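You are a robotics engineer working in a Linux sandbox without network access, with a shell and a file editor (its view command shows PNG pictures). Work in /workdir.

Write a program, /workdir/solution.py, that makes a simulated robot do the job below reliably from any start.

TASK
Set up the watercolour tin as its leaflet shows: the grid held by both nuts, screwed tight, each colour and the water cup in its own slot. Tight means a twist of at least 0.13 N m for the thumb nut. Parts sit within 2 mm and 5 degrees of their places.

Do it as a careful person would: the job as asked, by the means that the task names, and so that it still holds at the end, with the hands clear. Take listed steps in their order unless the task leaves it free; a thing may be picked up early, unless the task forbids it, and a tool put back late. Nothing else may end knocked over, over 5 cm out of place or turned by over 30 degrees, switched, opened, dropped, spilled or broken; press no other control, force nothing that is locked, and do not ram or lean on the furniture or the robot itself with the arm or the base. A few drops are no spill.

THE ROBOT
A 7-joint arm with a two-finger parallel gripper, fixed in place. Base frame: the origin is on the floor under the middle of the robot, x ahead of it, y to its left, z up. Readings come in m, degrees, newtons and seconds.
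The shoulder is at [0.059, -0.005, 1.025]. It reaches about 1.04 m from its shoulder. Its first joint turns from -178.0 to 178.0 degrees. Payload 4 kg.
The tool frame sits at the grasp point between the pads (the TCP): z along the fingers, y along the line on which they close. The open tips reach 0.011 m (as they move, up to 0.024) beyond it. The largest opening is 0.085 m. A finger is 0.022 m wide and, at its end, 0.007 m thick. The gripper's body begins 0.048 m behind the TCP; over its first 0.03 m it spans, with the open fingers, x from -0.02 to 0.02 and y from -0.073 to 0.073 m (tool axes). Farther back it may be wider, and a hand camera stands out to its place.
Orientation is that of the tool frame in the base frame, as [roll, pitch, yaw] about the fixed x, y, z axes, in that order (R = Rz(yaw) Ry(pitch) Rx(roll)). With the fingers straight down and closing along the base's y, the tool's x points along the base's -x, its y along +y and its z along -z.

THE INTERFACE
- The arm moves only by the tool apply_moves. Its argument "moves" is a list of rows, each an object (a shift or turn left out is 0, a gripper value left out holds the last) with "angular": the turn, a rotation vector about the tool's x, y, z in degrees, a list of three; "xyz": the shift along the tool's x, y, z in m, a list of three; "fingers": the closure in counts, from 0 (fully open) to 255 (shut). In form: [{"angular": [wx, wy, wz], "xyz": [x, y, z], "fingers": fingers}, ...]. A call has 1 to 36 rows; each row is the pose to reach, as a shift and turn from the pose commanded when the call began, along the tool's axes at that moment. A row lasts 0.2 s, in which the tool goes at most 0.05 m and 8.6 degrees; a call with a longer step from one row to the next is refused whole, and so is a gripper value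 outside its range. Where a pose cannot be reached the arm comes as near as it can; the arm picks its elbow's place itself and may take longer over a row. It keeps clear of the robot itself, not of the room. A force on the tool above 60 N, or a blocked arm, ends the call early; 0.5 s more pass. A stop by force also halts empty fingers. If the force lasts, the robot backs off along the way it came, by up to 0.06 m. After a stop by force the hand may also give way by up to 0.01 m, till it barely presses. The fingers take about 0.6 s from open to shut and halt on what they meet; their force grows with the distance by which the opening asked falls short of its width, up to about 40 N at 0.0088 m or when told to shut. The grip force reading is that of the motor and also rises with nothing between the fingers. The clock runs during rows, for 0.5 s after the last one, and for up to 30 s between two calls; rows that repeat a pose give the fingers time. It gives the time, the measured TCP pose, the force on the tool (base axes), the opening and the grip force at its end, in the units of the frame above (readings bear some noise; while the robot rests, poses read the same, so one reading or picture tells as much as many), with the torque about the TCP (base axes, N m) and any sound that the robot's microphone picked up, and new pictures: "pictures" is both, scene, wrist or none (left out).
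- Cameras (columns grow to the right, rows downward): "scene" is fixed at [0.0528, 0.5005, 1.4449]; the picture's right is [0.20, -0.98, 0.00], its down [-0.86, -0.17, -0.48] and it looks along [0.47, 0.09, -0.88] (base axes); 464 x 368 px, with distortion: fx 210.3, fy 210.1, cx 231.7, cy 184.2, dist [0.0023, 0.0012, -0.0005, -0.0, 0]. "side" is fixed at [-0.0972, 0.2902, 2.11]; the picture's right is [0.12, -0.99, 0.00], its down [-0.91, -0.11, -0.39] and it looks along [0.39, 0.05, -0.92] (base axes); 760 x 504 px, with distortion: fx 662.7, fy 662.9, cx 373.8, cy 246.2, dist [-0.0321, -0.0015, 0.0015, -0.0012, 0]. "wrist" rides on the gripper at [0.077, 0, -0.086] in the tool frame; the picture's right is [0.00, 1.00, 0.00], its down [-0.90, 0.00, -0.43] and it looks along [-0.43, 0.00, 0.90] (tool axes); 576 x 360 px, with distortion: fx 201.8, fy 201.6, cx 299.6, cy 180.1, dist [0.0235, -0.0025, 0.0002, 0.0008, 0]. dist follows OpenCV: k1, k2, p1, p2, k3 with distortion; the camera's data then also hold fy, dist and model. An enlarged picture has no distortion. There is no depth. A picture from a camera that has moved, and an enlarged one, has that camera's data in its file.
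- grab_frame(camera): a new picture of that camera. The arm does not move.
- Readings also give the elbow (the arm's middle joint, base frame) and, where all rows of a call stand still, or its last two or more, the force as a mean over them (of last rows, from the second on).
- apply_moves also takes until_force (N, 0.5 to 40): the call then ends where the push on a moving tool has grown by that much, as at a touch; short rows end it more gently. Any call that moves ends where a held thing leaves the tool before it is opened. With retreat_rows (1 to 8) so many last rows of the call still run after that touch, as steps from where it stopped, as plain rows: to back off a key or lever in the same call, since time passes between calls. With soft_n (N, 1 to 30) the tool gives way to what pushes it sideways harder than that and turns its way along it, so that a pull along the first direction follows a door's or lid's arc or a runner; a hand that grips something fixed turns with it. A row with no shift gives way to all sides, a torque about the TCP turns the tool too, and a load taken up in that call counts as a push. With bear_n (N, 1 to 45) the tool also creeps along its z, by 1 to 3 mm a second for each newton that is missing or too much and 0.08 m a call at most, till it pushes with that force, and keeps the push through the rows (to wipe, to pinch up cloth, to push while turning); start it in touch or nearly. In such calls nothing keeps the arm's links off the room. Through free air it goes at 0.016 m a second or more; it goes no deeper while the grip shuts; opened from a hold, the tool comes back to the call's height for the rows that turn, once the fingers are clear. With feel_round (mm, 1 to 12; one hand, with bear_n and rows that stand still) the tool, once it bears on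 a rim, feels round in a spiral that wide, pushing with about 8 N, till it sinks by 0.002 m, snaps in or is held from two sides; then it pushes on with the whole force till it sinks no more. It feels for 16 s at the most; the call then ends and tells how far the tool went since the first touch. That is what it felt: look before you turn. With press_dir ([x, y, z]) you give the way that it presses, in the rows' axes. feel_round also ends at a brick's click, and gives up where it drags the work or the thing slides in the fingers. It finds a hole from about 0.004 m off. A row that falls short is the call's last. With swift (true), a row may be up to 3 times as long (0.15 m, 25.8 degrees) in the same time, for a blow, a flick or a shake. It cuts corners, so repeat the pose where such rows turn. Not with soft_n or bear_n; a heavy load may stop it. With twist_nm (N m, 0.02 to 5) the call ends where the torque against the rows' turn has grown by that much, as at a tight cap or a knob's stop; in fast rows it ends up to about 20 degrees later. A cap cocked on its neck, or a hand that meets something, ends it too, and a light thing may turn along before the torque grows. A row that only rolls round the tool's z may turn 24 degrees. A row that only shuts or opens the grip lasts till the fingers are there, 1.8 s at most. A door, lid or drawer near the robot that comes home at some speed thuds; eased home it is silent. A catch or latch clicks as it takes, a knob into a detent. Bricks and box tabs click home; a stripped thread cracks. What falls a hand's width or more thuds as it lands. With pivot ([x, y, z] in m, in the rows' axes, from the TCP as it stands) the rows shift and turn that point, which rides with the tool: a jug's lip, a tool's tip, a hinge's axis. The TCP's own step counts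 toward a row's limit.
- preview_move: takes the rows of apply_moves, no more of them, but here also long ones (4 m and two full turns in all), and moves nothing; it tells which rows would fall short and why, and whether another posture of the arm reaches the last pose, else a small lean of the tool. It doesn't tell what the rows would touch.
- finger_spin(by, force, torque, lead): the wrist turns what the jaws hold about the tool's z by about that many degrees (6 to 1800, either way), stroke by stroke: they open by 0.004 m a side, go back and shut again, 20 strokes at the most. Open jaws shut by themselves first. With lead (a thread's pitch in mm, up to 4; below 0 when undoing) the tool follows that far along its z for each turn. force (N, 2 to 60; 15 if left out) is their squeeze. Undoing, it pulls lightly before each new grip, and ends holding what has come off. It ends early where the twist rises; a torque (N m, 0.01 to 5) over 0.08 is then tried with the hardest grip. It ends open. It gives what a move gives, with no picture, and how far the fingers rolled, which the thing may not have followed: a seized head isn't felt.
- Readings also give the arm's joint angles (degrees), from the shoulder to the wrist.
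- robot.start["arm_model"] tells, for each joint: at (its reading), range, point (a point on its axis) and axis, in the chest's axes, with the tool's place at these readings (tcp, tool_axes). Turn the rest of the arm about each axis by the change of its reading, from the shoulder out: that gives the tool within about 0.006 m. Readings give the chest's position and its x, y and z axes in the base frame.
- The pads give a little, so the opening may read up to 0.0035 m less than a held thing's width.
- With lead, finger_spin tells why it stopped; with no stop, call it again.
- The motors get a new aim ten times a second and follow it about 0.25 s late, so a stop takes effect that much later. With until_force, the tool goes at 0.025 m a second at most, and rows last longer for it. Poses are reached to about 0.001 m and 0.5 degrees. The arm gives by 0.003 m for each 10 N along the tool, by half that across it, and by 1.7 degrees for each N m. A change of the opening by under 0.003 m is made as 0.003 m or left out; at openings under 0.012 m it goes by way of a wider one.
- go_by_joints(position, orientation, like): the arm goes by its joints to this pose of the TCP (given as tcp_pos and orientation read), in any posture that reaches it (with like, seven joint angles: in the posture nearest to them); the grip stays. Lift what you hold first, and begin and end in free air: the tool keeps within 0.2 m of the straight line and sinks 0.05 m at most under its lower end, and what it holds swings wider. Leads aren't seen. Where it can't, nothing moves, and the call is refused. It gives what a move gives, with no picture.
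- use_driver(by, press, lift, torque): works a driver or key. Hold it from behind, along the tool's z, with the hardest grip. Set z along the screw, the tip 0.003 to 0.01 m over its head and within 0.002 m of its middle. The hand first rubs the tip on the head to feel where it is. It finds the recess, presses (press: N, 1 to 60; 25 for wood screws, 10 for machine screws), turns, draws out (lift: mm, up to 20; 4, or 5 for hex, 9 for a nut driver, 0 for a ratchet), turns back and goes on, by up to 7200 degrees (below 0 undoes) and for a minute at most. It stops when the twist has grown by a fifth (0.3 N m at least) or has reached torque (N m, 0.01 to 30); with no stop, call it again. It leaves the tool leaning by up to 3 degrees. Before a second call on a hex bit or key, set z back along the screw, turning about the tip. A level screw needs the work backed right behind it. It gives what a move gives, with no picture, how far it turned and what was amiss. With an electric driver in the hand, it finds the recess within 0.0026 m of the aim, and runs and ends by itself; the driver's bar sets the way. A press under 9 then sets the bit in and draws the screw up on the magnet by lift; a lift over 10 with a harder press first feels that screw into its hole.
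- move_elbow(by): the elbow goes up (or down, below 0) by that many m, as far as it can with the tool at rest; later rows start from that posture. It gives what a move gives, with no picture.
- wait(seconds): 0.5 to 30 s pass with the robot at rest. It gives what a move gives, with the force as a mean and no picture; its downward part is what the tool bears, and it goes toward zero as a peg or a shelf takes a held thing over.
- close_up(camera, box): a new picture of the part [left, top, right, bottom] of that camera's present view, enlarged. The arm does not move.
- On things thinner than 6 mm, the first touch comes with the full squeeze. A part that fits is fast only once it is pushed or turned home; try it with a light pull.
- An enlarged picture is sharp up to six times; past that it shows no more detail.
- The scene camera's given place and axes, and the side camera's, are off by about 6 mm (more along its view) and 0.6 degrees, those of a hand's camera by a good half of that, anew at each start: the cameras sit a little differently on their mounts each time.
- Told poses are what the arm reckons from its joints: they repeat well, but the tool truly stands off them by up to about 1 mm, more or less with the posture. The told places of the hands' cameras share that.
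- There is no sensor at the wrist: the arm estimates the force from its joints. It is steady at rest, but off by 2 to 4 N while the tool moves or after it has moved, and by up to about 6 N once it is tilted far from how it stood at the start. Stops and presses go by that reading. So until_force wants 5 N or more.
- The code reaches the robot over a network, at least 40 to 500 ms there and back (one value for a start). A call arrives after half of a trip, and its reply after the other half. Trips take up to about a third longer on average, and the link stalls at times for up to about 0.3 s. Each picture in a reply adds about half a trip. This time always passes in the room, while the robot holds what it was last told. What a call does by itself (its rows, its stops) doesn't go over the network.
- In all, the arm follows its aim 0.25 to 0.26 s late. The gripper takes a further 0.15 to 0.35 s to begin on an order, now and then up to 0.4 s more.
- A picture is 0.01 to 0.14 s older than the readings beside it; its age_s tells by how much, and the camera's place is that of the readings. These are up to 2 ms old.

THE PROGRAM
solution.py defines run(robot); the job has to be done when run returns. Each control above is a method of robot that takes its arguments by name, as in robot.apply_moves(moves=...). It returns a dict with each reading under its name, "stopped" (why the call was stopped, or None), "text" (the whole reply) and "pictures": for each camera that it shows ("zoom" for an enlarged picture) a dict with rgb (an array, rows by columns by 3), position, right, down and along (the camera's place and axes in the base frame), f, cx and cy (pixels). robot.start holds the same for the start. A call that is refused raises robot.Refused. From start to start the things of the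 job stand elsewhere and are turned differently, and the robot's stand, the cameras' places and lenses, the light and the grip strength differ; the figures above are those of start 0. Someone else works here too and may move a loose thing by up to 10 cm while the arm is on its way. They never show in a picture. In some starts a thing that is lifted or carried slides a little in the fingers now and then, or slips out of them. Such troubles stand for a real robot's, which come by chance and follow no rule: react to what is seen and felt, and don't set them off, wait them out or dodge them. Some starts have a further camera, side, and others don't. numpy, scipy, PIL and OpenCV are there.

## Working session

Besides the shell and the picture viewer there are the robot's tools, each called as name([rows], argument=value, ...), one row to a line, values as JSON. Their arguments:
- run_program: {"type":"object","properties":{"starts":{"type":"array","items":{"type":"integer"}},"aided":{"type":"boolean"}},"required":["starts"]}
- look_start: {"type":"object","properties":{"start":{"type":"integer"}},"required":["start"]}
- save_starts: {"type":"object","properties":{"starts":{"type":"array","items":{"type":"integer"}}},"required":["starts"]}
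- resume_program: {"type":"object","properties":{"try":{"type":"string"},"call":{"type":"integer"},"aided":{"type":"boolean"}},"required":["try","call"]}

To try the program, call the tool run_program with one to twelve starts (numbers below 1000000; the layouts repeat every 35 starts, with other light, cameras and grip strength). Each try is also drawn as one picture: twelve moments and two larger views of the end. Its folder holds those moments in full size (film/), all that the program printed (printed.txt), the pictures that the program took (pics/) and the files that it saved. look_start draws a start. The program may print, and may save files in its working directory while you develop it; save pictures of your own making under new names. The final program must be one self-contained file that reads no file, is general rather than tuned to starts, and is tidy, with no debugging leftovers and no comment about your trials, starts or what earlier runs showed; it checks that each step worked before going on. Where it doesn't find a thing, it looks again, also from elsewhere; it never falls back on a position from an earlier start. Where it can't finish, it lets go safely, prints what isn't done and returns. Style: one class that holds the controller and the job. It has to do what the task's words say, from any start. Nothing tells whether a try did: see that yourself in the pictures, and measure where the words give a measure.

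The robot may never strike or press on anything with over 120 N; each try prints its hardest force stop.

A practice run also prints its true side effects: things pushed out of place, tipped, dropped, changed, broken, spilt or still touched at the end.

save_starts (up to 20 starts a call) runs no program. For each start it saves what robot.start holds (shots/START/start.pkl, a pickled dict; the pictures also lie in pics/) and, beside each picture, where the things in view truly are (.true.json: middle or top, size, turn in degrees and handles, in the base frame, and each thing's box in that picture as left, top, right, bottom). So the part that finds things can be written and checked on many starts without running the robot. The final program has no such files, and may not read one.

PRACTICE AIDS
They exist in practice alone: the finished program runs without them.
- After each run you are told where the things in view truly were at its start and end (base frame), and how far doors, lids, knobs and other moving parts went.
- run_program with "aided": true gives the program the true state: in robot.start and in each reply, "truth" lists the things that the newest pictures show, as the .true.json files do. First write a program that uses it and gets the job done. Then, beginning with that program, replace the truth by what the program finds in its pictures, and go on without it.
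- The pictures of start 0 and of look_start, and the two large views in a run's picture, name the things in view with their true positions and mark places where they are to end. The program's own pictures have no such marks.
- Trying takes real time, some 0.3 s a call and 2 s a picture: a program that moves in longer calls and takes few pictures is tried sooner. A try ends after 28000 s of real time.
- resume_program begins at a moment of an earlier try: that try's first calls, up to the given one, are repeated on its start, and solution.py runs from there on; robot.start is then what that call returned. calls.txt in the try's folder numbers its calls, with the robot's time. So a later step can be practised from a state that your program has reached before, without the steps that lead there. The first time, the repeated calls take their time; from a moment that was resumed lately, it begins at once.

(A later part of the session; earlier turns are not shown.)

```bash
cd /workdir && wc -l src/*.py && cat tools/build.sh && cat src/y_job.py
```

```text
  100 src/a_geom.py
  140 src/b_shapes.py
  129 src/c_fit.py
  183 src/d_find.py
  108 src/e_hand.py
   74 src/f_grip.py
  173 src/g_search.py
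  754 src/y_job.py
    4 src/z_run.py
 1665 total
#!/bin/bash
cd /workdir
if [ "$1" = final ]; then cat src/*.py | grep -v 'self\.note(' > solution.py; else cat src/[a-y]_*.py dev/debug.py dev/$1.py > solution.py; fi
python3 -m py_compile solution.py


# ---------------------------------------------------------------- the controller and the job

SURE, LIKELY = 0.65, 0.5
TRIES = 8
SURVEY = ((-0.36, -0.13), (0, -0.13), (0.33, -0.13), (0.33, 0.05), (0.36, 0.22), (0, 0.05), (-0.3, 0.03), (-0.36, 0.22))
NUT_TORQUE, NUT_PITCH, THREAD = 0.22, 1.0, STUD_TOP - FLOOR - PLATE
NUT_GRIP = pointing_down(90) @ shift(z=NUT.tip_depth - tip_reach(NUT.size[0]))


class Trouble(Exception):
    """A step did not work out."""


class TinSetter:
    def __init__(self, robot):
        self.robot = robot
        self.read(robot.start)
        joint = robot.start["arm_model"]["point"][1]
        self.shoulder = np.add(robot.start["chest position"], joint @ np.array(robot.start["chest axes"]))
        wide = view_of(robot.start["pictures"]["wrist"])
        self.lens = Rec(f=wide.f, centre=wide.centre, size=np.array(wide.rgb.shape[1::-1]),
                        pose=inverse(self.tool) @ wide.pose, calibrated=False)
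        self.white = self.grounds = self.empty_grid = None
        self.bench = self.tin = self.grid = self.held = None
        self.extents = {1: 0.475, -1: 0.475}
        self.boards, self.leaflet, self.parts, self.bad_poses = [], [], [], []
        self.sidesteps = itertools.cycle(((0, 0), (0.06, -0.04), (-0.06, 0.03)))
        self.placed, self.done, self.astray = set(), set(), False

    # ------------------------------------------------------------ arm, fingers and camera

    def read(self, reply):
        self.reply, self.gap = reply, reply["finger_gap"]
        self.tool = shift(*reply["tcp_pos"])
        self.tool[:3, :3] = Rotation.from_euler("xyz", reply["orientation"], degrees=True).as_matrix()

    def send(self, poses, gap=None, **options):
        """Run a row for each pose, in as few calls as fit. False if the arm was stopped on the way."""
        while poses:
            count = 36 if len(poses) <= 36 else 20
            steps = [inverse(self.tool) @ pose for pose in poses[:count]]
            count = next((k for k, s in enumerate(steps) if k and np.linalg.norm(rotation_vector(s)) > 160), count)
            fingers = {} if gap is None else {"fingers": int(np.clip(round((OPEN - gap) * 3000), 0, 255))}
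            rows = [dict(xyz=s[:3, 3].tolist(), angular=rotation_vector(s).tolist(), **fingers) for s in steps[:count]]
            self.read(self.robot.apply_moves(moves=rows, **options))
            poses = poses[count:]
            if self.held and self.gap < self.held.gap - 0.0025:
                name, self.held = self.held.model.name, None
                raise Trouble(f"the {name} slipped out of the fingers")
            if self.reply["stopped"] or "stopped in row" in self.reply["text"]:
                return False
        return True

    def follow(self, path, gap=None):
        """Go along a path through free air and come to rest at its end."""
        self.send(path + path[-1:] * 2, gap)
        self.astray = not close_to(self.tool, path[-1], 0.006, 3)
        if self.astray:
            self.bad_poses.append(path[-1])
            raise Trouble("the arm did not get to where it was sent")

    def move(self, goal, gap=None):
        self.follow(straight(self.tool, goal, self.shoulder, 0.02), gap)

    def feel(self, goal, force=6, step=0.002):
        """Go towards a pose gently, till something is touched. Gives the height that is left."""
        self.send(straight(self.tool, goal, self.shoulder, step), until_force=force)
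        return self.tool[2, 3] - goal[2, 3]

    def set_gap(self, gap):
        self.send([self.tool] * 3, gap)

    def lift(self, height):
        self.send([raised(self.tool, share * height) for share in (0.08, 0.25, 0.5, 0.8, 1)])

    def travel(self, goal, gap=None, step=0.035):
        """Go to a distant pose; by way of the working posture if the arm is stuck, twisted or splayed."""
        sideways = unit(np.cross(Z, to_wrist(self.tool, self.shoulder))) @ (self.reply["elbow"] - self.shoulder)
        if self.astray or abs(self.reply["joint angles"][4]) > 90 or (abs(sideways) > 0.16 and not self.held):
            self.go_home()
        self.follow(self.route(goal, step), gap)

    def home(self, bearing, roll=0):
        """The tool's pose high up and close to the robot."""
        frame = placed(turn(Z, bearing), self.shoulder)
        return frame @ shift(0.39, 0, 0.08) @ turn(Y, -20) @ pointing_down(roll)

    def go_home(self):
        """Rise and take the working posture. An arm that is too folded to rise first reaches out a little."""
        bearing = heading(self.bench[:3, 3] - self.shoulder)
        for _ in range(3):
            self.send(self.route(self.home(bearing, lean_and_roll(self.tool, self.shoulder)[1]), 0.035))
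            if self.tool[2, 3] > self.tin[2, 3] + 0.25:
                return self.take_posture(bearing)
            way = unit(to_wrist(self.tool, self.shoulder) * (1, 1, 0)) + Z / 2
            self.send([shift(*length * way) @ self.tool for length in (0.02, 0.04, 0.06)])
        raise Trouble("the arm does not rise")

    def take_posture(self, bearing):
        """Go by the joints into the working posture: elbow up, wrist straight, camera outward."""
        tool = self.home(bearing)
        angles = Rotation.from_matrix(tool[:3, :3]).as_euler("xyz", degrees=True)
        self.read(self.robot.go_by_joints(position=tool[:3, 3].tolist(), orientation=angles.tolist(),
                                          like=[float(bearing), 10, 0, 85, 0, 65, 0]))

    def route(self, goal, step):
        """The first of several paths to a pose that stays in reach and keeps clear of everything known."""
        points, obstacles = hand_points(round(self.gap, 3)), self.obstacles()
        if self.held:
            points = np.vstack([points, surface_points(body_of(self.held.model, self.held.pose), 0.012)])

        def room(poses):
            return min(clearance(points, poses, obstacles), *(slack(pose, self.shoulder) + 0.02 for pose in poses))

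        routes, least = [], min(0.008, 0.8 * room([self.tool, goal]))
        for rise, pull in ((0, 0), (0.04, 0), (0.04, 0.08), (0.06, -0.06), (0.1, 0.08), (0.1, 0.16), (0.2, 0.2)):
            stops = [self.tool] + [self.drawn_in(p, rise, pull) for p in (self.tool, goal) if rise] + [goal]
            path = [p for a, b in zip(stops, stops[1:]) for p in straight(a, b, self.shoulder, step)]
            routes.append((room(path), path))
            if routes[-1][0] >= least:
                break
        return max(routes, key=lambda route: route[0])[1]

    def drawn_in(self, pose, rise, pull):
        outward = (pose[:3, 3] - self.shoulder) * (1, 1, 0)
        pull = min(max(np.linalg.norm(outward) - 0.36, 0), pull)
        return placed(pose, pose[:3, 3] + rise * Z - pull * unit(outward))

    def viewed(self, picture):
        view = view_of(picture)
        view.pose, view.white = self.tool @ self.lens.pose, self.white
        view.tool, view.gap, view.hand = self.tool, self.gap, gripper_blocks(self.gap, self.tool)
        return view

    def look(self, point, span):
        """An enlarged picture from the hand's camera, span metres high at a point."""
        lens, local = self.lens, mapped(inverse(self.tool @ self.lens.pose), point)
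        half = lens.size / 2 * np.clip(span * lens.f / local[2] / lens.size[1], 1 / 6, 0.95)
        middle = np.clip(pixels(lens, local), half, lens.size - half)
        box = np.r_[np.ceil(middle - half), np.floor(middle + half)].astype(int).tolist()
        return self.viewed(self.robot.close_up(camera="wrist", box=box)["pictures"]["zoom"])

    def overview(self):
        return self.viewed(self.robot.grab_frame(camera="wrist")["pictures"]["wrist"])

    def go_above(self, frame, point, yaw=90, pitch=15):
        """Put the camera at a point given in some axes, or as near as it reaches, with the fingers open."""
        tool = frame @ pointing_down(yaw, pitch)
        tool = placed(tool, mapped(frame, point) - tool[:3, :3] @ self.lens.pose[:3, 3])
        nearer = [self.drawn_in(tool, 0, pull) for pull in np.arange(0, 0.3, 0.02)]
        self.travel(next((pose for pose in nearer if in_reach(pose, self.shoulder)), tool), OPEN)

    def look_into_tin(self):
        self.go_above(self.tin, 0.24 * Z)
        return self.look(self.tin[:3, 3], 0.2)

    # ------------------------------------------------------------ what is in the way

    def placed_parts(self, but=None, margin=0.0):
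        return [body_of(PLACES[name].model, self.grid @ PLACES[name].pose, margin) for name in self.placed - {but}]

    def fixtures(self, ribs=True):
        """Table, boards, tin, grid and what is in it, as blocks."""
        solids = [block(self.tin @ shift(z=-0.1), (3, 3, 0.2)),
                  block(self.tin @ shift(z=FLOOR / 2), (0.28, 0.15, FLOOR))]
        for side in (1, -1):
            solids += [block(self.tin @ shift(side * 0.1385, 0, RIM / 2), (0.003, 0.15, RIM)),
                       block(self.tin @ shift(0, side * 0.0735, RIM / 2), (0.28, 0.003, RIM))]
        if self.grid is not None and not (self.held and self.held.model is GRID):
            solids += [body_of(GRID, self.grid)] + (ribs_of(self.grid) if ribs else [])
        return solids + self.boards + self.placed_parts()

    def walls(self):
        """Unseen space to the left and right of the work counts as wall."""
        return [block(self.bench @ shift(side * (extent + 0.285)), (0.4, 2, 2)) for side, extent in self.extents.items()]

    def obstacles(self, target=None):
        """Everything but the target."""
        solids = self.fixtures(ribs=not (target and target.model is GRID)) + self.leaflet + self.walls()
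        return solids + [body_of(p.model, p.pose) for p in self.parts if p is not target]

    def elbow_cost(self, tool, swing=35):
        """A penalty for tool poses at which the elbow could come near a wall."""
        return 3000 * max(0.08 - clearance(elbow_places(tool, self.shoulder, swing), [shift()], self.walls()), 0)

    def mishap_cost(self, tool):
        """A penalty for tool poses that the hand has failed to reach or to grip at."""
        return 70 * sum(close_to(tool, pose, 0.006, 12) for pose in self.bad_poses)

    def ground_at(self, point):
        """The height of whatever lies under a point; half-way up near an edge."""
        around, heights = point + 0.01 * spokes(8), np.full(8, self.tin[2, 3])
        for plate in self.boards + [body_of(GRID, self.grid)]:
            over = np.all(np.abs(mapped(plate.back, around))[:, :2] < plate.half[:2], axis=1)
            heights[over] = np.maximum(heights[over], plate.pose[2, 3] + plate.half[2])
        return heights.mean()

    # ------------------------------------------------------------ getting to know the table

    def face_tin(self):
        """Bring the arm into its working posture above the tin, looking round for it if need be."""
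        tins = [find_tin(view_of(picture), self.shoulder) for picture in self.robot.start["pictures"].values()]
        bearings = [heading(tin[:3, 3] - self.shoulder) for tin in tins if tin is not None]
        bearings += [heading(self.tool[:3, 3] - self.shoulder) + swing for swing in (0, 45, -45, 90, -90)]
        rise = self.shoulder[2] + 0.08 - self.tool[2, 3]
        self.send([self.drawn_in(self.tool, share * rise, share * 0.1) for share in np.linspace(0.125, 1, 8)], OPEN)
        for bearing in bearings:
            try:
                self.take_posture(bearing)
            except self.robot.Refused:
                continue
            view = self.overview()
            self.bench = self.tin = find_tin(view, self.shoulder)
            if self.tin is not None:
                floor = face_points((0.35, 0.17, 2 * FLOOR), 2, 1)
                self.white = np.median(face_colours(view, self.tin, floor, Z), axis=0)
                return
        raise Trouble("the tin is nowhere to be seen")

    def calibrate(self):
        """Find how the camera sits on the hand, from the tin seen from three sides and from the fingertips."""
        views, tips = [], []
        for x, y, height, yaw, pitch in ((-0.08, -0.02, 0.2, 170, 0), (0.08, -0.02, 0.2, 10, 0),
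                                         (0, 0.02, 0.22, 90, 30)):
            self.go_above(self.tin, (x, y, height), yaw, pitch)
            views.append(self.look(mapped(self.tin, (0.3 * x, 0, 0)), 1.15 * height))
        for gap in (OPEN, 0.035):
            self.set_gap(gap)
            tips.append(self.look(mapped(self.tool, (0, 0, tip_reach(gap) - 0.008)), 0.025 + gap / 2))
        values, score = calibration(views, tips, self.tin)
        self.note("calibrate", values, score, calibration_scene(views, tips, self.tin, values))
        if score < SURE:
            raise Trouble("the views of the tin do not agree")
        self.lens.pose, self.lens.calibrated = self.lens.pose @ nudged(np.eye(4), values[:6]), True
        self.bench = self.tin = nudged(self.tin, values[6:])

    def map_table(self):
        """Find tin, grid, boards and leaflet from high above."""
        for point in ((0, -0.05, 0.46), (-0.15, -0.08, 0.42), (0.15, -0.08, 0.42)):
            self.go_above(self.bench, point, pitch=18)
            view = self.overview()
            cover = view.hand + ([body_of(GRID, self.grid)] if "grid" in self.done else [])
            tin = refined(view, TIN, self.tin, (4, 3, 2), cover, ON_TABLE)
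            if agreement(view, TIN, tin, cover) < SURE:
                tin = find_tin(view, self.shoulder)
                if tin is None:
                    continue
                tin = placed(tin, ground_point(view, shown_at(view, tin[:3, 3]), self.tin[2, 3]))
                tin = refined(view, TIN, tin, (4, 3, 2), view.hand, ON_TABLE)
            grid = tin @ inverse(self.tin) @ self.grid if "grid" in self.done else find_grid(view, tin)
            self.tin, self.boards, self.leaflet = tin, find_boards(view, tin), find_leaflet(view, tin)
            self.note("map", view, grid)
            if grid is not None:
                self.grid, self.grounds = facing(grid, self.shoulder), ground_colours(view, tin)
                return
        raise Trouble("the tin or the grid is nowhere to be seen")

    def missing(self):
        """The kinds of part of which not all have been seen well."""
        seen = [p.model for p in self.parts if p.score > SURE] + [PLACES[name].model for name in self.placed]
        return [model for model in (PAN, CUP, NUT)
                if sum(m is model for m in seen) < sum(place.model is model for place in PLACES.values())]

    def survey(self):
        """Find every loose thing anew: on the table and, if one is still lacking, in the tin."""
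< truncated lines 283-474 >
...l @ hold, self.tin[2, 3] + BOARD)), 0)
            if grip and grip.cost < 100 * release_pitch(hold)[1] + 50:
                return tool
        return tools[0]

    def set_down(self):
        """Put the held thing down, the grid where it came from and a part on a board. Gives its pose."""
        model, hold = self.held.model, self.held.pose
        tool = self.grid @ inverse(hold) if model is GRID else self.parking_pose()
        self.travel(raised(tool, 0.035))
        self.feel(raised(tool, 0.006), 8, 0.005)
        self.feel(raised(tool, -0.001))
        pose = self.tool @ hold
        self.let_go(0.012)
        self.note("set_down", model, pose)
        if self.reply["joint angles"][5] < 10:  # the wrist is past its dead point and could flip on the way back
            self.go_home()
        return pose if model is GRID else settled(model, pose, self.ground_at(pose[:3, 3]))

    def measure_hold(self, view):
        """Find how the held thing sits between the pads, where it may have slid or swung. Gives its block."""
        model, pads, fits = self.held.model, self.tool @ shift(z=tip_reach(self.gap) - 0.005), []
        reaches, spread = ((4, 3, 2, 1, 0.7), FREE) if model is GRID else ((2, 1.5, 1, 0.7, 0.5), (2, 2, 2, 3, 4, 3))
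        for x, z, swing in itertools.product((0, 0.004, -0.004), (0, 0.004, -0.004), (0, 10, -10)):
            guess = pads @ shift(x, 0, z) @ turn(Y, swing) @ inverse(pads) @ self.tool @ self.held.pose
            pose = refined(view, model, guess, reaches, view.hand, spread)
            fits.append((agreement(view, model, pose, view.hand) + 0.03 * (x == z == swing == 0), pose))
        score, pose = max(fits, key=lambda fit: fit[0])
        self.note("hold", inverse(self.tool) @ pose, score, view)
        if score < LIKELY:
            raise Trouble(f"the {model.name} does not sit in the fingers as it should")
        self.held.pose = inverse(self.tool) @ pose
        return body_of(model, pose, 0.001)

    # ------------------------------------------------------------ the grid

    def take_grid(self):
        part = Rec(model=GRID, pose=self.grid)
        for _ in range(3):
            planned = self.best_grip(part)
            if planned is None:
                break
            self.travel(planned.tool @ shift(z=-STAND_OFF), planned.opening)
            view = self.look(mapped(planned.tool, (0.02, 0, 0.03)), 0.15)
            self.grid = part.pose = refined(view, GRID, self.grid, (6, 4, 3, 2, 1, 1), view.hand, (8, 8, 8, 4, 4, 8))
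            self.note("fit", "grid", view, [(GRID, self.grid, view.hand)])
            if agreement(view, GRID, self.grid, view.hand) < SURE:
                raise Trouble("the grid is not where it was")
            grip = self.best_grip(part)
            if grip and self.is_poised_for(grip):
                return self.pinch(part, grip, 0.01)
        raise Trouble("there is no way to grip the grid")

    def grid_tool(self, height):
        """The tool pose that holds the grid over the studs, at a height above the tin's floor."""
        poses = [self.tin @ shift(z=FLOOR + height) @ turn(Z, half) @ inverse(self.held.pose) for half in (0, 180)]
        return min(poses, key=lambda pose: angle_between(pose[:3, 0], self.tool[:3, 0]))

    def aim_grid(self, height):
        """Hold the grid above the studs and measure both it and the tin."""
        self.move(self.grid_tool(height))
        view = self.look(mapped(self.tool, (0.04, 0, 0.035)), 0.15)
        cover = view.hand + [self.measure_hold(view)]
        tin = refined(view, TIN, self.tin, (3, 2, 1.5, 1, 0.7), cover, (2, 2, 1, 0.01, 0.01, 1))
        self.note("fit", "held grid", view, [(GRID, self.tool @ self.held.pose, view.hand), (TIN, tin, cover)])
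        if agreement(view, TIN, tin, cover) < SURE:
            raise Trouble("the tin is not where it was")
        self.tin = tin

    def fit_grid(self):
        self.take_grid()
        self.travel(self.grid_tool(0.045), step=0.025)
        self.aim_grid(0.03)
        for offset in NUDGES:
            self.aim_grid(STUD_TOP)
            goal = self.tin @ shift(*offset) @ inverse(self.tin) @ self.grid_tool(0)
            self.feel(raised(goal, STUD_TOP - FLOOR + 0.002))
            self.note("error", self.tin @ shift(z=FLOOR))
            left = self.feel(raised(goal, -0.003))
            self.note("error", self.tin @ shift(z=FLOOR))
            if left < 0.006:
                break
        else:
            raise Trouble("the grid does not go onto the studs")
        self.let_go(0.012)
        self.grid = self.tin @ shift(z=FLOOR)
        view = self.look_into_tin()
        grid = refined(view, GRID, self.grid, (4, 3, 2, 1, 1), view.hand)
        tin = refined(view, TIN, self.tin, (3, 2, 1.5, 1, 0.7), view.hand + [body_of(GRID, grid)], LEVEL)
        self.note("fit", "seated grid", view, [(GRID, grid, view.hand), (TIN, tin, view.hand)])
        self.note("pose", "grid in tin", inverse(tin) @ grid)
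        if agreement(view, GRID, grid, view.hand) < SURE or not close_to(grid, tin @ shift(z=FLOOR), 0.004, 1.2):
            raise Trouble("the grid does not lie flat on the studs")
        self.follow_grid(view, view.hand)
        self.empty_grid, view.frame = view, self.grid

    def follow_grid(self, view, cover):
        """Bring the pose of the seated grid, and of the tin with it, up to date."""
        cover = cover + self.placed_parts(margin=0.001)
        grid = refined(view, GRID, self.grid, (4, 3, 2, 1.5, 1, 0.7, 0.5), cover, (2, 2, 1, 0.01, 0.01, 1))
        self.note("grid", view, grid, cover)
        if agreement(view, GRID, grid, cover) < LIKELY:
            raise Trouble("the tin is not where it was")
        self.grid, self.tin = grid, raised(grid, self.tin[2, 3] - grid[2, 3])

    # ------------------------------------------------------------ nuts, pans and cup

    def seating_tool(self, name):
        """The tool pose that has the held part in its place."""
        place, hold = self.grid @ PLACES[name].pose, self.held.pose
        tool = self.grid @ pointing_down(0 if self.held.model is CUP else 90)
        if self.held.model is not NUT:
            tool = min((place @ turn(Z, half) @ inverse(hold) for half in (0, 180)),
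                       key=lambda pose: angle_between(pose[:3, 0], tool[:3, 0]))
        return placed(tool, place[:3, 3] - tool[:3, :3] @ hold[:3, 3])

    def aim(self, name, height):
        """Hold the part above its place and measure both. Gives the tool pose that seats it."""
        for _ in range(3):
            goal = self.seating_tool(name)
            self.move(raised(goal, height))
            view = self.look(mapped(self.tool, self.held.pose[:3, 3]) - 0.012 * Z, 0.08)
            self.follow_grid(view, view.hand + [self.measure_hold(view)])
            offset, tilt = (0.0025, 4) if self.held.model is NUT else (0.008, 8)
            if abs(self.held.pose[0, 3]) > offset or angle_between(self.held.pose[:3, 2], -Z) > tilt:
                raise Trouble(f"the {name} sits askew in the fingers")
            if close_to(goal, self.seating_tool(name), 0.004, 3):
                break
        return self.seating_tool(name)

    def offset_from_place(self, name, view):
        """Where a part shows at or above its place, in that place's axes; None if it doesn't."""
        model, place = PLACES[name].model, self.grid @ PLACES[name].pose
        cover = view.hand + [body_of(GRID, self.grid)] + self.placed_parts(but=name)
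        poses = [refined(view, model, raised(place, rise), (2, 1.5, 1, 0.7, 0.5), cover, (2, 2, 3, 4, 4, 4))
                 for rise in (0, 0.003, 0.006)]
        best = max((judged(view, model, pose, cover) for pose in poses), key=lambda sighting: sighting.score)
        self.note("placed", name, view, best, cover, inverse(place) @ best.pose)
        return inverse(place) @ best.pose if best.score > LIKELY else None

    def is_seated(self, name):
        offset = self.offset_from_place(name, self.look(mapped(self.grid, PLACES[name].pose[:3, 3]), 0.07))
        return (offset is not None and np.hypot(*offset[:2, 3]) < 0.003 and offset[2, 3] < 0.0048
                and angle_between(offset[:3, 2], Z) < 6)

    def fit_part(self, name):
        """Lower a pan or the cup into its slot."""
        self.take(name)
        self.travel(raised(self.seating_tool(name), 0.045))
        for offset in NUDGES:
            goal = self.aim(name, 0.026)
            goal = self.grid @ shift(*offset) @ inverse(self.grid) @ goal
            self.move(raised(goal, PLATE + 0.004))
            self.note("error", self.grid @ PLACES[name].pose)
            left = self.feel(raised(goal, 0.0015))
            self.note("error", self.grid @ PLACES[name].pose)
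            if left < 0.002:
                break
        else:
            raise Trouble(f"the {name} does not go into its slot")
        self.let_go(0.005)
        if not self.is_seated(name):
            raise Trouble(f"the {name} does not sit in its slot")
        self.placed.add(name)

    def spin(self, degrees):
        """Turn the nut between the fingers, then lift the hand and unwind the wrist. True if the nut got tight."""
        wrist = self.reply["joint angles"][-1]
        self.held = None
        self.read(self.robot.finger_spin(by=degrees, force=15, torque=NUT_TORQUE, lead=NUT_PITCH))
        self.note("spin")
        tight = "rose to the torque" in self.reply["text"]
        self.let_go(0, 0.025)
        winding = wrist - self.reply["joint angles"][-1]
        rolls = np.linspace(0, winding, int(abs(winding) / 8) + 2)[1:]
        self.follow([placed(turn(Z, roll) @ self.tool, self.tool[:3, 3]) for roll in rolls], 0.034)
        return tight

    def look_at_nut(self, name):
        """Poise the open fingers over a nut on its stud. Gives its offset from its place."""
        place = PLACES[name].pose
        self.travel(raised(self.grid @ place @ NUT_GRIP, 0.025), 0.034)
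        view = self.look(mapped(self.grid, place[:3, 3]), 0.08)
        self.follow_grid(view, view.hand + [body_of(NUT, raised(self.grid @ place, 0.006))])
        offset = self.offset_from_place(name, view)
        if offset is None or np.hypot(*offset[:2, 3]) > 0.004:
            self.placed.remove(name)
            raise Trouble(f"the {name} is not on its stud")
        return offset[:3, 3]

    def start_nut(self, name):
        """Stand a nut on its stud. One that slides down it unturned is upside down, and is turned over."""
        for _ in range(3):
            self.take(name)
            self.travel(raised(self.seating_tool(name), 0.045))
            goal = self.aim(name, 0.024)
            self.move(raised(goal, THREAD + 0.003))
            self.note("error", self.grid @ PLACES[name].pose)
            if self.feel(goal) > THREAD + 0.0005:
                self.note("error", self.grid @ PLACES[name].pose)
                self.send([self.tool] * 3, bear_n=8, feel_round=2)
            self.note("error", self.grid @ PLACES[name].pose)
            self.placed.add(name)
            if self.tool[2, 3] - goal[2, 3] > THREAD / 2:
                self.spin(720)
                return
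            self.let_go(0.012, 0.025)
            offset = self.look_at_nut(name)
            if offset[2] > 0.4 * THREAD:
                return
            self.placed.remove(name)
            pose = self.grid @ PLACES[name].pose @ shift(*offset[:2]) @ turn(X, 180)
            self.parts.append(Rec(model=NUT, pose=pose, score=1.0))
        raise Trouble(f"the {name} does not take the thread")

    def fit_nut(self, name):
        """Run a nut down its stud till it is seen on the grid and has twice taken the full twist."""
        if name not in self.placed:
            self.start_nut(name)
        stops = []
        for _ in range(10):
            x, y, height = self.look_at_nut(name)
            if sum(stops) >= 2 and stops[-1] and height < 0.0025:
                return
            tool = self.grid @ PLACES[name].pose @ shift(x, y, max(height, 0)) @ NUT_GRIP
            self.move(raised(tool, 0.012))
            if self.feel(tool, 8, 0.003) > 0.002:
                self.let_go(0)
                raise Trouble(f"the fingers met something above the {name}")
            stops.append(self.spin(360 if any(stops) else 1800))
        raise Trouble(f"the {name} does not get tight")

    # ------------------------------------------------------------ the whole job

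    def steps_left(self):
        return [name for name in ("grid", *PLACES) if name not in self.done]

    def take_stock(self):
        """Empty the hand and find everything anew."""
        if self.held:
            self.lift(0.03)
            self.set_down()
        if not self.lens.calibrated:
            self.face_tin()
            self.calibrate()
        self.survey()

    def inspect(self):
        """Look over the finished tin from above; a part that does not sit right is to be done again."""
        view = self.look_into_tin()
        self.follow_grid(view, view.hand)
        self.go_above(self.tin, 0.19 * Z)
        amiss = [name for name in PLACES if not self.is_seated(name)]
        self.done -= set(amiss)
        self.placed -= {name for name in amiss if PLACES[name].model is not NUT}
        if amiss:
            raise Trouble("not seated: " + ", ".join(amiss))

    def work(self):
        """Do the leaflet's steps in their order; after a mishap, take stock and go on."""
        failures, unsure = collections.Counter(), True
        while self.steps_left() and failures[self.steps_left()[0]] < TRIES:
            name = self.steps_left()[0]
            try:
                if unsure:
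                    self.take_stock()
                    unsure = False
                if name == "grid":
                    self.fit_grid()
                elif PLACES[name].model is NUT:
                    self.fit_nut(name)
                else:
                    self.fit_part(name)
                self.done.add(name)
                self.note("done", name)
                if not self.steps_left():
                    self.inspect()
            except (Trouble, self.robot.Refused) as trouble:
                print(f"Setback at the {name}: {trouble}.")
                self.note("trouble", name, trouble)
                failures[name], unsure = failures[name] + 1, True
        if self.steps_left():
            self.give_up()
        else:
            print("The tin is set up.")

    def give_up(self):
        """Lower what is held till it touches, let go and lift the hand clear."""
        print("Not done:", ", ".join(self.steps_left()))
        try:
            if self.held:
                self.feel(raised(self.tool, self.tin[2, 3] - mapped(self.tool, self.held.pose[:3, 3])[2]))
                self.let_go(0.012)
            self.lift(0.08)
        except (Trouble, self.robot.Refused) as trouble:
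            print(f"The hand may not be clear: {trouble}.")
```

```bash
cd /workdir && sed -n 280,478p src/y_job.py
```

```text
                        lambda scale, _: changes(view, self.grid, self.empty_grid, scale))

    def search(self, view, known, odd_pixels):
        """Have a close look at everything small and unknown that stands out in a picture."""
        ground = self.tin[2, 3]
        scale = view.f / (view.pose[2, 3] - ground) / 1000
        mask = covered(view, known + [body_of(p.model, p.pose, 0.006) for p in self.parts if p.score > SURE])
        mask |= cv2.dilate(covered(view, view.hand).astype(np.uint8), np.ones((15, 15))) > 0
        odd = odd_pixels(scale, mask) * ~mask
        self.note("search", view, odd, scale)
        for uv in spots(odd, scale)[:16]:
            point = ground_point(view, uv, ground + 0.016)
            sure = [body_of(p.model, p.pose) for p in self.parts if p.score > SURE] + self.placed_parts(margin=-0.012)
            if (self.missing() and in_picture(view, uv, 15) and np.linalg.norm((point - self.shoulder)[:2]) < 1
                    and all(distance_to(solid, point) > 0.006 for solid in sure)):
                close = self.look(point, 0.1)
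                sighting = self.sight(close, point, self.ground_at(point))
                self.note("sighting", close, point, sighting)
                self.record(sighting)

    def sight(self, view, point, ground, models=(PAN, CUP, NUT), guess=None):
        """The part that shows near a point. Outside the tin, what it lies on tells how far away it is."""
        sighting = recognise(view, point, ground, models, view.hand, guess)
        if np.any(np.abs(mapped(inverse(self.tin), sighting.pose[:3, 3]))[:2] > TIN.size[:2] / 2):
            sighting.pose = rested(view, sighting, self.fixtures())
        return sighting

    def record(self, sighting):
        """Add a part to the loose ones, unless it is a nut on its stud, a slot or a poor second sight of a part."""
        middle = sighting.pose[:3, 3]
        for name, place in PLACES.items():
            offset = np.linalg.norm((mapped(self.grid, place.pose[:3, 3]) - middle)[:2])
            if place.model is sighting.model is NUT and offset < 0.0025 and sighting.score > SURE:
                self.placed.add(name)
            if offset < 0.005 and (name in self.placed or sighting.pose[2, 2] < -0.9):
                return
        rivals = [p for p in self.parts if np.linalg.norm((p.pose[:3, 3] - middle)[:2]) < 0.017]
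        if sighting.score > max([LIKELY] + [p.score for p in rivals]):
            self.parts = [p for p in self.parts if all(p is not rival for rival in rivals)] + [sighting]
            across = mapped(inverse(self.bench), middle)[0]
            self.extents = {side: max(extent, side * across) for side, extent in self.extents.items()}

    def choose(self, name):
        """The loose part that belongs in a place. The pans share out the colours among them."""
        found = sorted((p for p in self.parts if p.model is PLACES[name].model),
                       key=lambda p: 5 * max(SURE - p.score, 0) + np.linalg.norm((p.pose - self.tool)[:3, 3]))
        if name in PAINTS and found:
            names = [n for n in PAINTS if n not in self.placed]
            costs = [[paint_mismatch(p.paint, n) + 5 * max(SURE - p.score, 0) for n in names] for p in found]
            found = [found[row] for row, column in zip(*linear_sum_assignment(costs)) if names[column] == name
                     and costs[row][column] < min(paint_mismatch(found[row].paint, n) for n in PAINTS) + 2]
        if not found:
            raise Trouble(f"the {name} is nowhere to be seen")
        return found[0]

    # ------------------------------------------------------------ taking and setting down

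    def best_grip(self, part, stay=10):
        """The cheapest grip in reach and clear of all else, or None. Those right below the hand cost stay less."""
        obstacles, best = self.obstacles(part), None
        grips = [g for g in (rib_grips(part.pose) if part.model is GRID else grips_for(part))
                 if in_reach(g.tool, self.shoulder) and in_reach(g.tool @ shift(z=-STAND_OFF), self.shoulder)]
        for grip in grips:
            grip.cost += 0.03 * np.linalg.norm(rotation_vector(inverse(self.tool) @ grip.tool))
            grip.cost += 0.2 * max(abs(lean_and_roll(grip.tool, self.shoulder)[1]) - 110, 0)
            grip.cost += self.mishap_cost(grip.tool) + self.mishap_cost(grip.tool @ shift(z=-STAND_OFF))
            grip.cost -= stay * self.is_poised_for(grip)
        for grip in sorted(grips, key=lambda g: g.cost):
            if best and grip.cost > best.cost:
                break
            grip.cost += 0 if grip.final else self.elbow_cost(grip.tool)
            across = 2 * np.abs(mapped(inverse(grip.tool) @ part.pose, corners(part.model))[:, 1]).max()
            grip.across = grip.width if part.model is GRID else across
            path = [grip.tool @ shift(z=-back) for back in (0, 0.012, 0.03, STAND_OFF)]
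            closed = clearance(hand_points(grip.width), path[:1], obstacles)
            for spare in (0.014, 0.008, 0.005) if closed > 0.001 else ():
                opening = round(grip.across + spare, 3)
                room = min(clearance(hand_points(opening), path, obstacles), closed)
                cost = grip.cost + 6000 * max(0.003 - room, 0) + 0.4 / spare - 0.4 / 0.014
                if room > 0.001 and (best is None or cost < best.cost):
                    best = Rec(**{**vars(grip), "cost": cost, "opening": opening})
        return best

    def is_poised_for(self, grip):
        return close_to(grip.tool, self.tool @ shift(z=STAND_OFF), 0.012, 16)

    def next_pick(self, name, stay=10):
        """The part to pick up next and its grip: the one for this place, or a neighbour that is in its way."""
        wanted = self.choose(name)
        for part in sorted(self.parts, key=lambda p: np.linalg.norm(p.pose[:3, 3] - wanted.pose[:3, 3])):
            grip = self.best_grip(part, stay) if close_to(part.pose, wanted.pose, 0.08, 180) else None
            if grip:
                grip.final &= part is wanted
                return part, grip
        raise Trouble(f"there is no way to grip the {name}")

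    def pinch(self, part, grip, squeeze):
        """Go down on a part from the stand-off, close the fingers on it and lift it."""
        self.move(grip.tool @ shift(z=-0.03), grip.opening)
        if self.feel(grip.tool, 8, 0.004) > 0.002:
            self.bad_poses.append(grip.tool)
            self.let_go(0)
            raise Trouble(f"the fingers met something above the {part.model.name}")
        self.set_gap(grip.width - squeeze)
        self.note("pinch", part, grip)
        if not grip.width - 0.003 < self.gap < grip.across + 0.002:
            self.bad_poses.append(grip.tool)
            self.let_go(max(grip.opening - self.gap, 0.004))
            raise Trouble(f"the fingers missed the {part.model.name}")
        hold = inverse(self.tool) @ part.pose
        hold = squared(part.model, hold) if grip.final or self.gap < grip.width + 0.0015 else hold
        self.held = Rec(model=part.model, pose=hold, gap=min(self.gap, grip.width))
        self.parts = [p for p in self.parts if p is not part]
        self.lift(0.05)

    def let_go(self, spare, back=STAND_OFF):
        """Open the fingers a little and draw them back."""
        self.held = None
        if spare:
            self.set_gap(self.gap + spare)
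        self.send([self.tool @ shift(z=-share * back) for share in (0.1, 0.35, 0.7, 1, 1)])

    def observe(self, part):
        """Bring a part's pose and colour up to date from where the hand is."""
        view = self.look(part.pose[:3, 3], 0.08)
        ground = max(lowest(part.model, part.pose), self.tin[2, 3])
        sighting = self.sight(view, part.pose[:3, 3], ground, (part.model,), part.pose)
        self.note("observe", part, sighting, view)
        if sighting.score < LIKELY:
            raise Trouble(f"the {part.model.name} is not where it was")
        part.pose, part.score = sighting.pose, sighting.score
        if part.model is PAN and sighting.paint.trust >= part.paint.trust:
            part.paint = sighting.paint

    def take(self, name):
        """Get a part into the hand, upright and square. One that lies badly is set down on a board first."""
        looks = 0
        for _ in range(20):
            part, planned = self.next_pick(name)
            self.travel(planned.tool @ shift(z=-STAND_OFF), planned.opening)
            self.observe(part)
            looks += 1
            same, grip = self.next_pick(name, 10 * looks ** 2)
            if same is part and self.is_poised_for(grip):
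                self.pinch(part, grip, 0.006)
                if grip.final:
                    return
                part.pose, looks = self.set_down(), 0
                self.parts.append(part)
        raise Trouble(f"the {name} could not be taken upright")

    def parking_poses(self):
        """Tool poses that stand the held part on a board, as nearly upright as the hand can turn it; best first."""
        model, hold, options = self.held.model, self.held.pose, []
        pitch, points = release_pitch(hold)[0], hand_points(round(self.gap + 0.012, 3))
        obstacles, others = self.obstacles(), [body_of(p.model, p.pose) for p in self.parts]
        others += [body_of(TIN, self.tin), body_of(GRID, self.grid)]
        for board, x, y in itertools.product(self.boards, (-0.6, -0.2, 0.2, 0.6), (-0.55, 0, 0.55)):
            spot = mapped(board.pose, board.half * (x, y, 1))
            cost = 1000 * max(0.06 - min(distance_to(solid, spot) for solid in others), 0)
            cost += 400 * max(abs(np.linalg.norm((spot - self.shoulder)[:2]) - 0.53) - 0.1, 0)
            cost += 20 * np.linalg.norm(spot - self.tool[:3, 3])
            for roll in (0, 45, -45, 90, -90):
                tool = pointing_down(heading(spot - self.shoulder) + roll, pitch)
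                bottom = min(lowest(model, tool @ hold), mapped(tool, points)[:, 2].min() - 0.001)
                tool = placed(tool, spot - mapped(tool, hold[:3, 3]) * (1, 1, 0) - bottom * Z)
                if all(in_reach(t, self.shoulder) for t in (tool, raised(tool, 0.05), tool @ shift(z=-0.03))):
                    risk = self.elbow_cost(tool, 60) + self.mishap_cost(raised(tool, 0.035))
                    options.append((cost + 0.02 * abs(roll) + risk, tool))
        return (tool for _, tool in sorted(options, key=lambda option: option[0])
                if clearance(points, [raised(tool, 0.002), tool @ shift(z=-STAND_OFF)], obstacles) > 0.001)

    def parking_pose(self):
        """The best parking pose from which the part can be taken up again in a way that brings it nearer upright."""
        model, hold = self.held.model, self.held.pose
        tools = list(itertools.islice(self.parking_poses(), 40))
        if not tools:
            raise Trouble("there is no free place to set a part down")
        for tool in tools:
            grip = self.best_grip(Rec(model=model, pose=settled(model, tool @ hold, self.tin[2, 3] + BOARD)), 0)
            if grip and grip.cost < 100 * release_pitch(hold)[1] + 50:
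                return tool
        return tools[0]

    def set_down(self):
        """Put the held thing down, the grid where it came from and a part on a board. Gives its pose."""
        model, hold = self.held.model, self.held.pose
        tool = self.grid @ inverse(hold) if model is GRID else self.parking_pose()
        self.travel(raised(tool, 0.035))
        self.feel(raised(tool, 0.006), 8, 0.005)
        self.feel(raised(tool, -0.001))
        pose = self.tool @ hold
        self.let_go(0.012)
        self.note("set_down", model, pose)
        if self.reply["joint angles"][5] < 10:  # the wrist is past its dead point and could flip on the way back
            self.go_home()
        return pose if model is GRID else settled(model, pose, self.ground_at(pose[:3, 3]))

    def measure_hold(self, view):
```

```bash
cd /workdir && tools/build.sh m3 && cat dev/m3.py && cat dev/debug.py | head -120
```

```text
def run(robot):
    t0 = time.time(); j = Dev(Spy(robot)); j.work()
    tr = robot.grab_frame(camera='wrist').get('truth') or []
    out = ''
    if any('tin' in t['name'] and 'leaf' not in t['name'] for t in tr):
        t = thing(tr, 'studio paint tin'); T = inverse(facing(shift(*t['centre'][:2], 0.744) @ turn(Z, t['yaw']), j.shoulder)); E = []
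        for t in tr:
            n = t['name'].replace(' paint', ''); p = mapped(T, t['centre'])
            if n == 'thumb nut': n = 'left nut' if p[0] < 0 else 'right nut'
            if n in PLACES: E.append(np.linalg.norm(p - PLACES[n].pose[:3, 3]) * 1000)
        out = '%d parts, worst %.1f mm' % (len(E), max(E, default=-1))
    print(out, '| sim %.0f s, real %.0f s, cpu %.0f s' % (j.reply['time_s'], time.time() - t0, time.process_time()))


import pickle, time
np.set_printoptions(precision=2, suppress=True, linewidth=250)
LOG = open('log.txt', 'w', buffering=1); VIEWS = []
def say(*a): print(*a, file=LOG)
def six(p): return np.r_[p[:3, 3] * 1000, rotation_vector(p)]
def thing(tr, name, k=0): return [t for t in tr if t['name'] == name][k]
def draw(view, items, name):
    im = cv2.resize(np.clip(view.rgb, 0, 255).astype('u1')[..., ::-1].copy(), None, fx=1.5, fy=1.5, interpolation=cv2.INTER_CUBIC)
    for model, pose, bl in items:
        p, uv, n, s = visible_edges(view, model, pose, bl)
        for (u, v), sg in zip(uv, s): cv2.circle(im, (int(((u + .5) * 1.5 - .5) * 16), int(((v + .5) * 1.5 - .5) * 16)), 18, [(255, 0, 255), (0, 0, 255), (0, 255, 0)][int(sg)], -1, cv2.LINE_AA, 4)
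    n = len(VIEWS); cv2.imwrite('v%03d_%s.jpg' % (n, name.replace(' ', '_')), im)
    VIEWS.append(name)
    pickle.dump(dict(name=name, view={k: v for k, v in vars(view).items() if k not in ('rgb', 'levels', 'pic')}, pic=getattr(view, 'pic', None), items=[(getattr(m, 'name', 'tips'), p) for m, p, b in items]), open('v%03d.pkl' % n, 'wb'))
    return 'v%03d' % n
class Spy:
    def __init__(s, robot): s.r = robot; s.start = robot.start; s.Refused = robot.Refused; s.n = 0; s.f = open('moves.txt', 'w', buffering=1)
    def __getattr__(s, name):
        def call(**kw):
            s.n += 1; r = getattr(s.r, name)(**kw)
            if 'tcp_pos' in r:
                m = kw.get('moves')
                print(s.n, name, len(m) if m else '', np.array(m[-1]['xyz']) * 1000 if m else '', m[-1].get('fingers', '') if m else '', {k: v for k, v in kw.items() if k != 'moves'}, '| t', r['time_s'], r['tcp_pos'], r['orientation'], 'F', r['ft_force'], 'T', r['wrist_torque'], 'gap', r['finger_gap'], r['gripper_force'], 'q', np.round(r['joint angles']).astype(int), r['stopped'] or '', [l for l in r['text'].split('\n') if ':' not in l[:45] or l.split(':')[0] not in KEYS], file=s.f)
            return r
        return call
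KEYS = ('time_s', 'tcp_pos', 'orientation', 'ft_force', 'wrist_torque', 'finger_gap', 'gripper_force', 'joint angles', 'elbow', 'chest position', 'chest axes', "joints allow a turn about the tool's z of", 'mean force')
class Dev(TinSetter):
    def viewed(self, picture):
        v = super().viewed(picture); v.pic = picture; return v
    def note(self, kind, *a):
        h = '%d %.0fs %s' % (self.robot.n, self.reply['time_s'], kind)
        if kind == 'calibrate':
            say(h, a[0], np.array(a[1]), [draw(v, [(m, p, b)], 'cal') for v, m, p, b in a[2]][0])
        elif kind == 'pinch':
            g = a[1]; say(h, a[0].model.name, 'final' if g.final else 'transfer', 'cost %.0f open %.3f gap %.4f f %.0f' % (g.cost, g.opening, self.gap, self.reply['gripper_force']), 'lean/roll', *[np.round(x) for x in lean_and_roll(g.tool, self.shoulder)], 'err', six(inverse(g.tool) @ self.tool))
        elif kind == 'observe':
            p, s, v = a; say(h, s.model.name, 'score %.2f tilt %.0f' % (s.score, angle_between(s.pose[:3, 2], Z)), 'moved', (s.pose[:3, 3] - p.pose[:3, 3]) * 1000, 'low %.1f' % (1000 * lowest(s.model, s.pose)), s.paint.rgb if s.paint else '', draw(v, [(s.model, s.pose, v.hand)], 'observe'))
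        elif kind == 'fit':
            say(h, a[0], [round(float(agreement(a[1], *i)), 2) for i in a[2]], draw(a[1], a[2], a[0]))
        elif kind == 'hold':
            say(h, 'score %.2f' % a[1], 'pos', a[0][:3, 3] * 1000, 'change', (a[0][:3, 3] - self.held.pose[:3, 3]) * 1000, rotation_vector(a[0] @ inverse(self.held.pose)), draw(a[2], [(self.held.model, self.tool @ a[0], a[2].hand)], 'hold'))
        elif kind == 'grid':
            v, g, c = a; say(h, 'score %.2f' % agreement(v, GRID, g, c), len(visible_edges(v, GRID, g, c)[0]), 'change', six(inverse(self.grid) @ g), draw(v, [(GRID, g, c)], 'follow'))
        elif kind == 'placed':
            n, v, s, c, o = a; say(h, n, 'score %.2f' % s.score, six(o), draw(v, [(s.model, s.pose, c)], 'placed'))
        elif kind == 'trouble':
            say(h, '!!!', *a, '|', self.reply['stopped'])
        elif kind == 'error':
            e = inverse(a[0]) @ self.tool @ self.held.pose
            if e[0, 0] < 0: e = e @ turn(Z, 180)
            say(h, six(e), 'F', self.reply['ft_force'], 'stopped' if 'stopped in row' in self.reply['text'] else '')
        elif kind == 'map':
            v, g = a; items = [(TIN, self.tin, v.hand)] + [(m, p, []) for m, p in ((GRID, g), (LEAFLET, self.leaflet[0].pose @ inverse(LEAFLET.sides[0]) if self.leaflet else None)) if p is not None]
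            say(h, 'boards', len(self.boards), [(m.name, round(float(agreement(v, m, p, b)), 2)) for m, p, b in items], draw(v, items + [(Rec(edges=rectangle_edges(BOARD / 2 * Z, 2 * b.half, (20, 20)), solids=[]), b.pose, []) for b in self.boards], 'map'))
        elif kind == 'search':
            v, odd, scale = a; v.state = dict(table=self.grounds[0], wood=self.grounds[1], tin=self.tin, grid=self.grid, leaflet=self.leaflet, boards=self.boards); n = draw(v, [], 'search'); im = cv2.cvtColor((odd * 255).astype('u1'), cv2.COLOR_GRAY2BGR)
            for k, uv in enumerate(spots(odd, scale)): cv2.putText(im, str(k), tuple(map(int, uv)), 0, 0.6, (0, 0, 255), 2)
            cv2.imwrite(n + '_odd.jpg', np.vstack([im, np.clip(v.rgb, 0, 255).astype('u1')[..., ::-1]])); say(h, len(spots(odd, scale)), n)
        elif kind == 'sighting':
            v, point, s = a; v.point = point; v.ground = self.ground_at(point)
            say(h, s.model.name, 'score %.2f tilt %.0f' % (s.score, angle_between(s.pose[:3, 2], Z)), s.pose[:3, 3] * 1000, s.paint.rgb if s.paint else '', draw(v, [(s.model, s.pose, v.hand)], 'sighting'))
        elif kind == 'pose': say(h, a[0], six(a[1]))
        elif kind == 'spin': say(h, [l for l in self.reply['text'].split('\n') if l.split(':')[0] not in KEYS], self.reply['stopped'])
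        elif kind == 'set_down': say(h, a[0].name, 'tilt %.0f' % angle_between(a[1][:3, 2], Z), 'low %.1f' % (1000 * lowest(*a)))
        else: say(h, *a)
```

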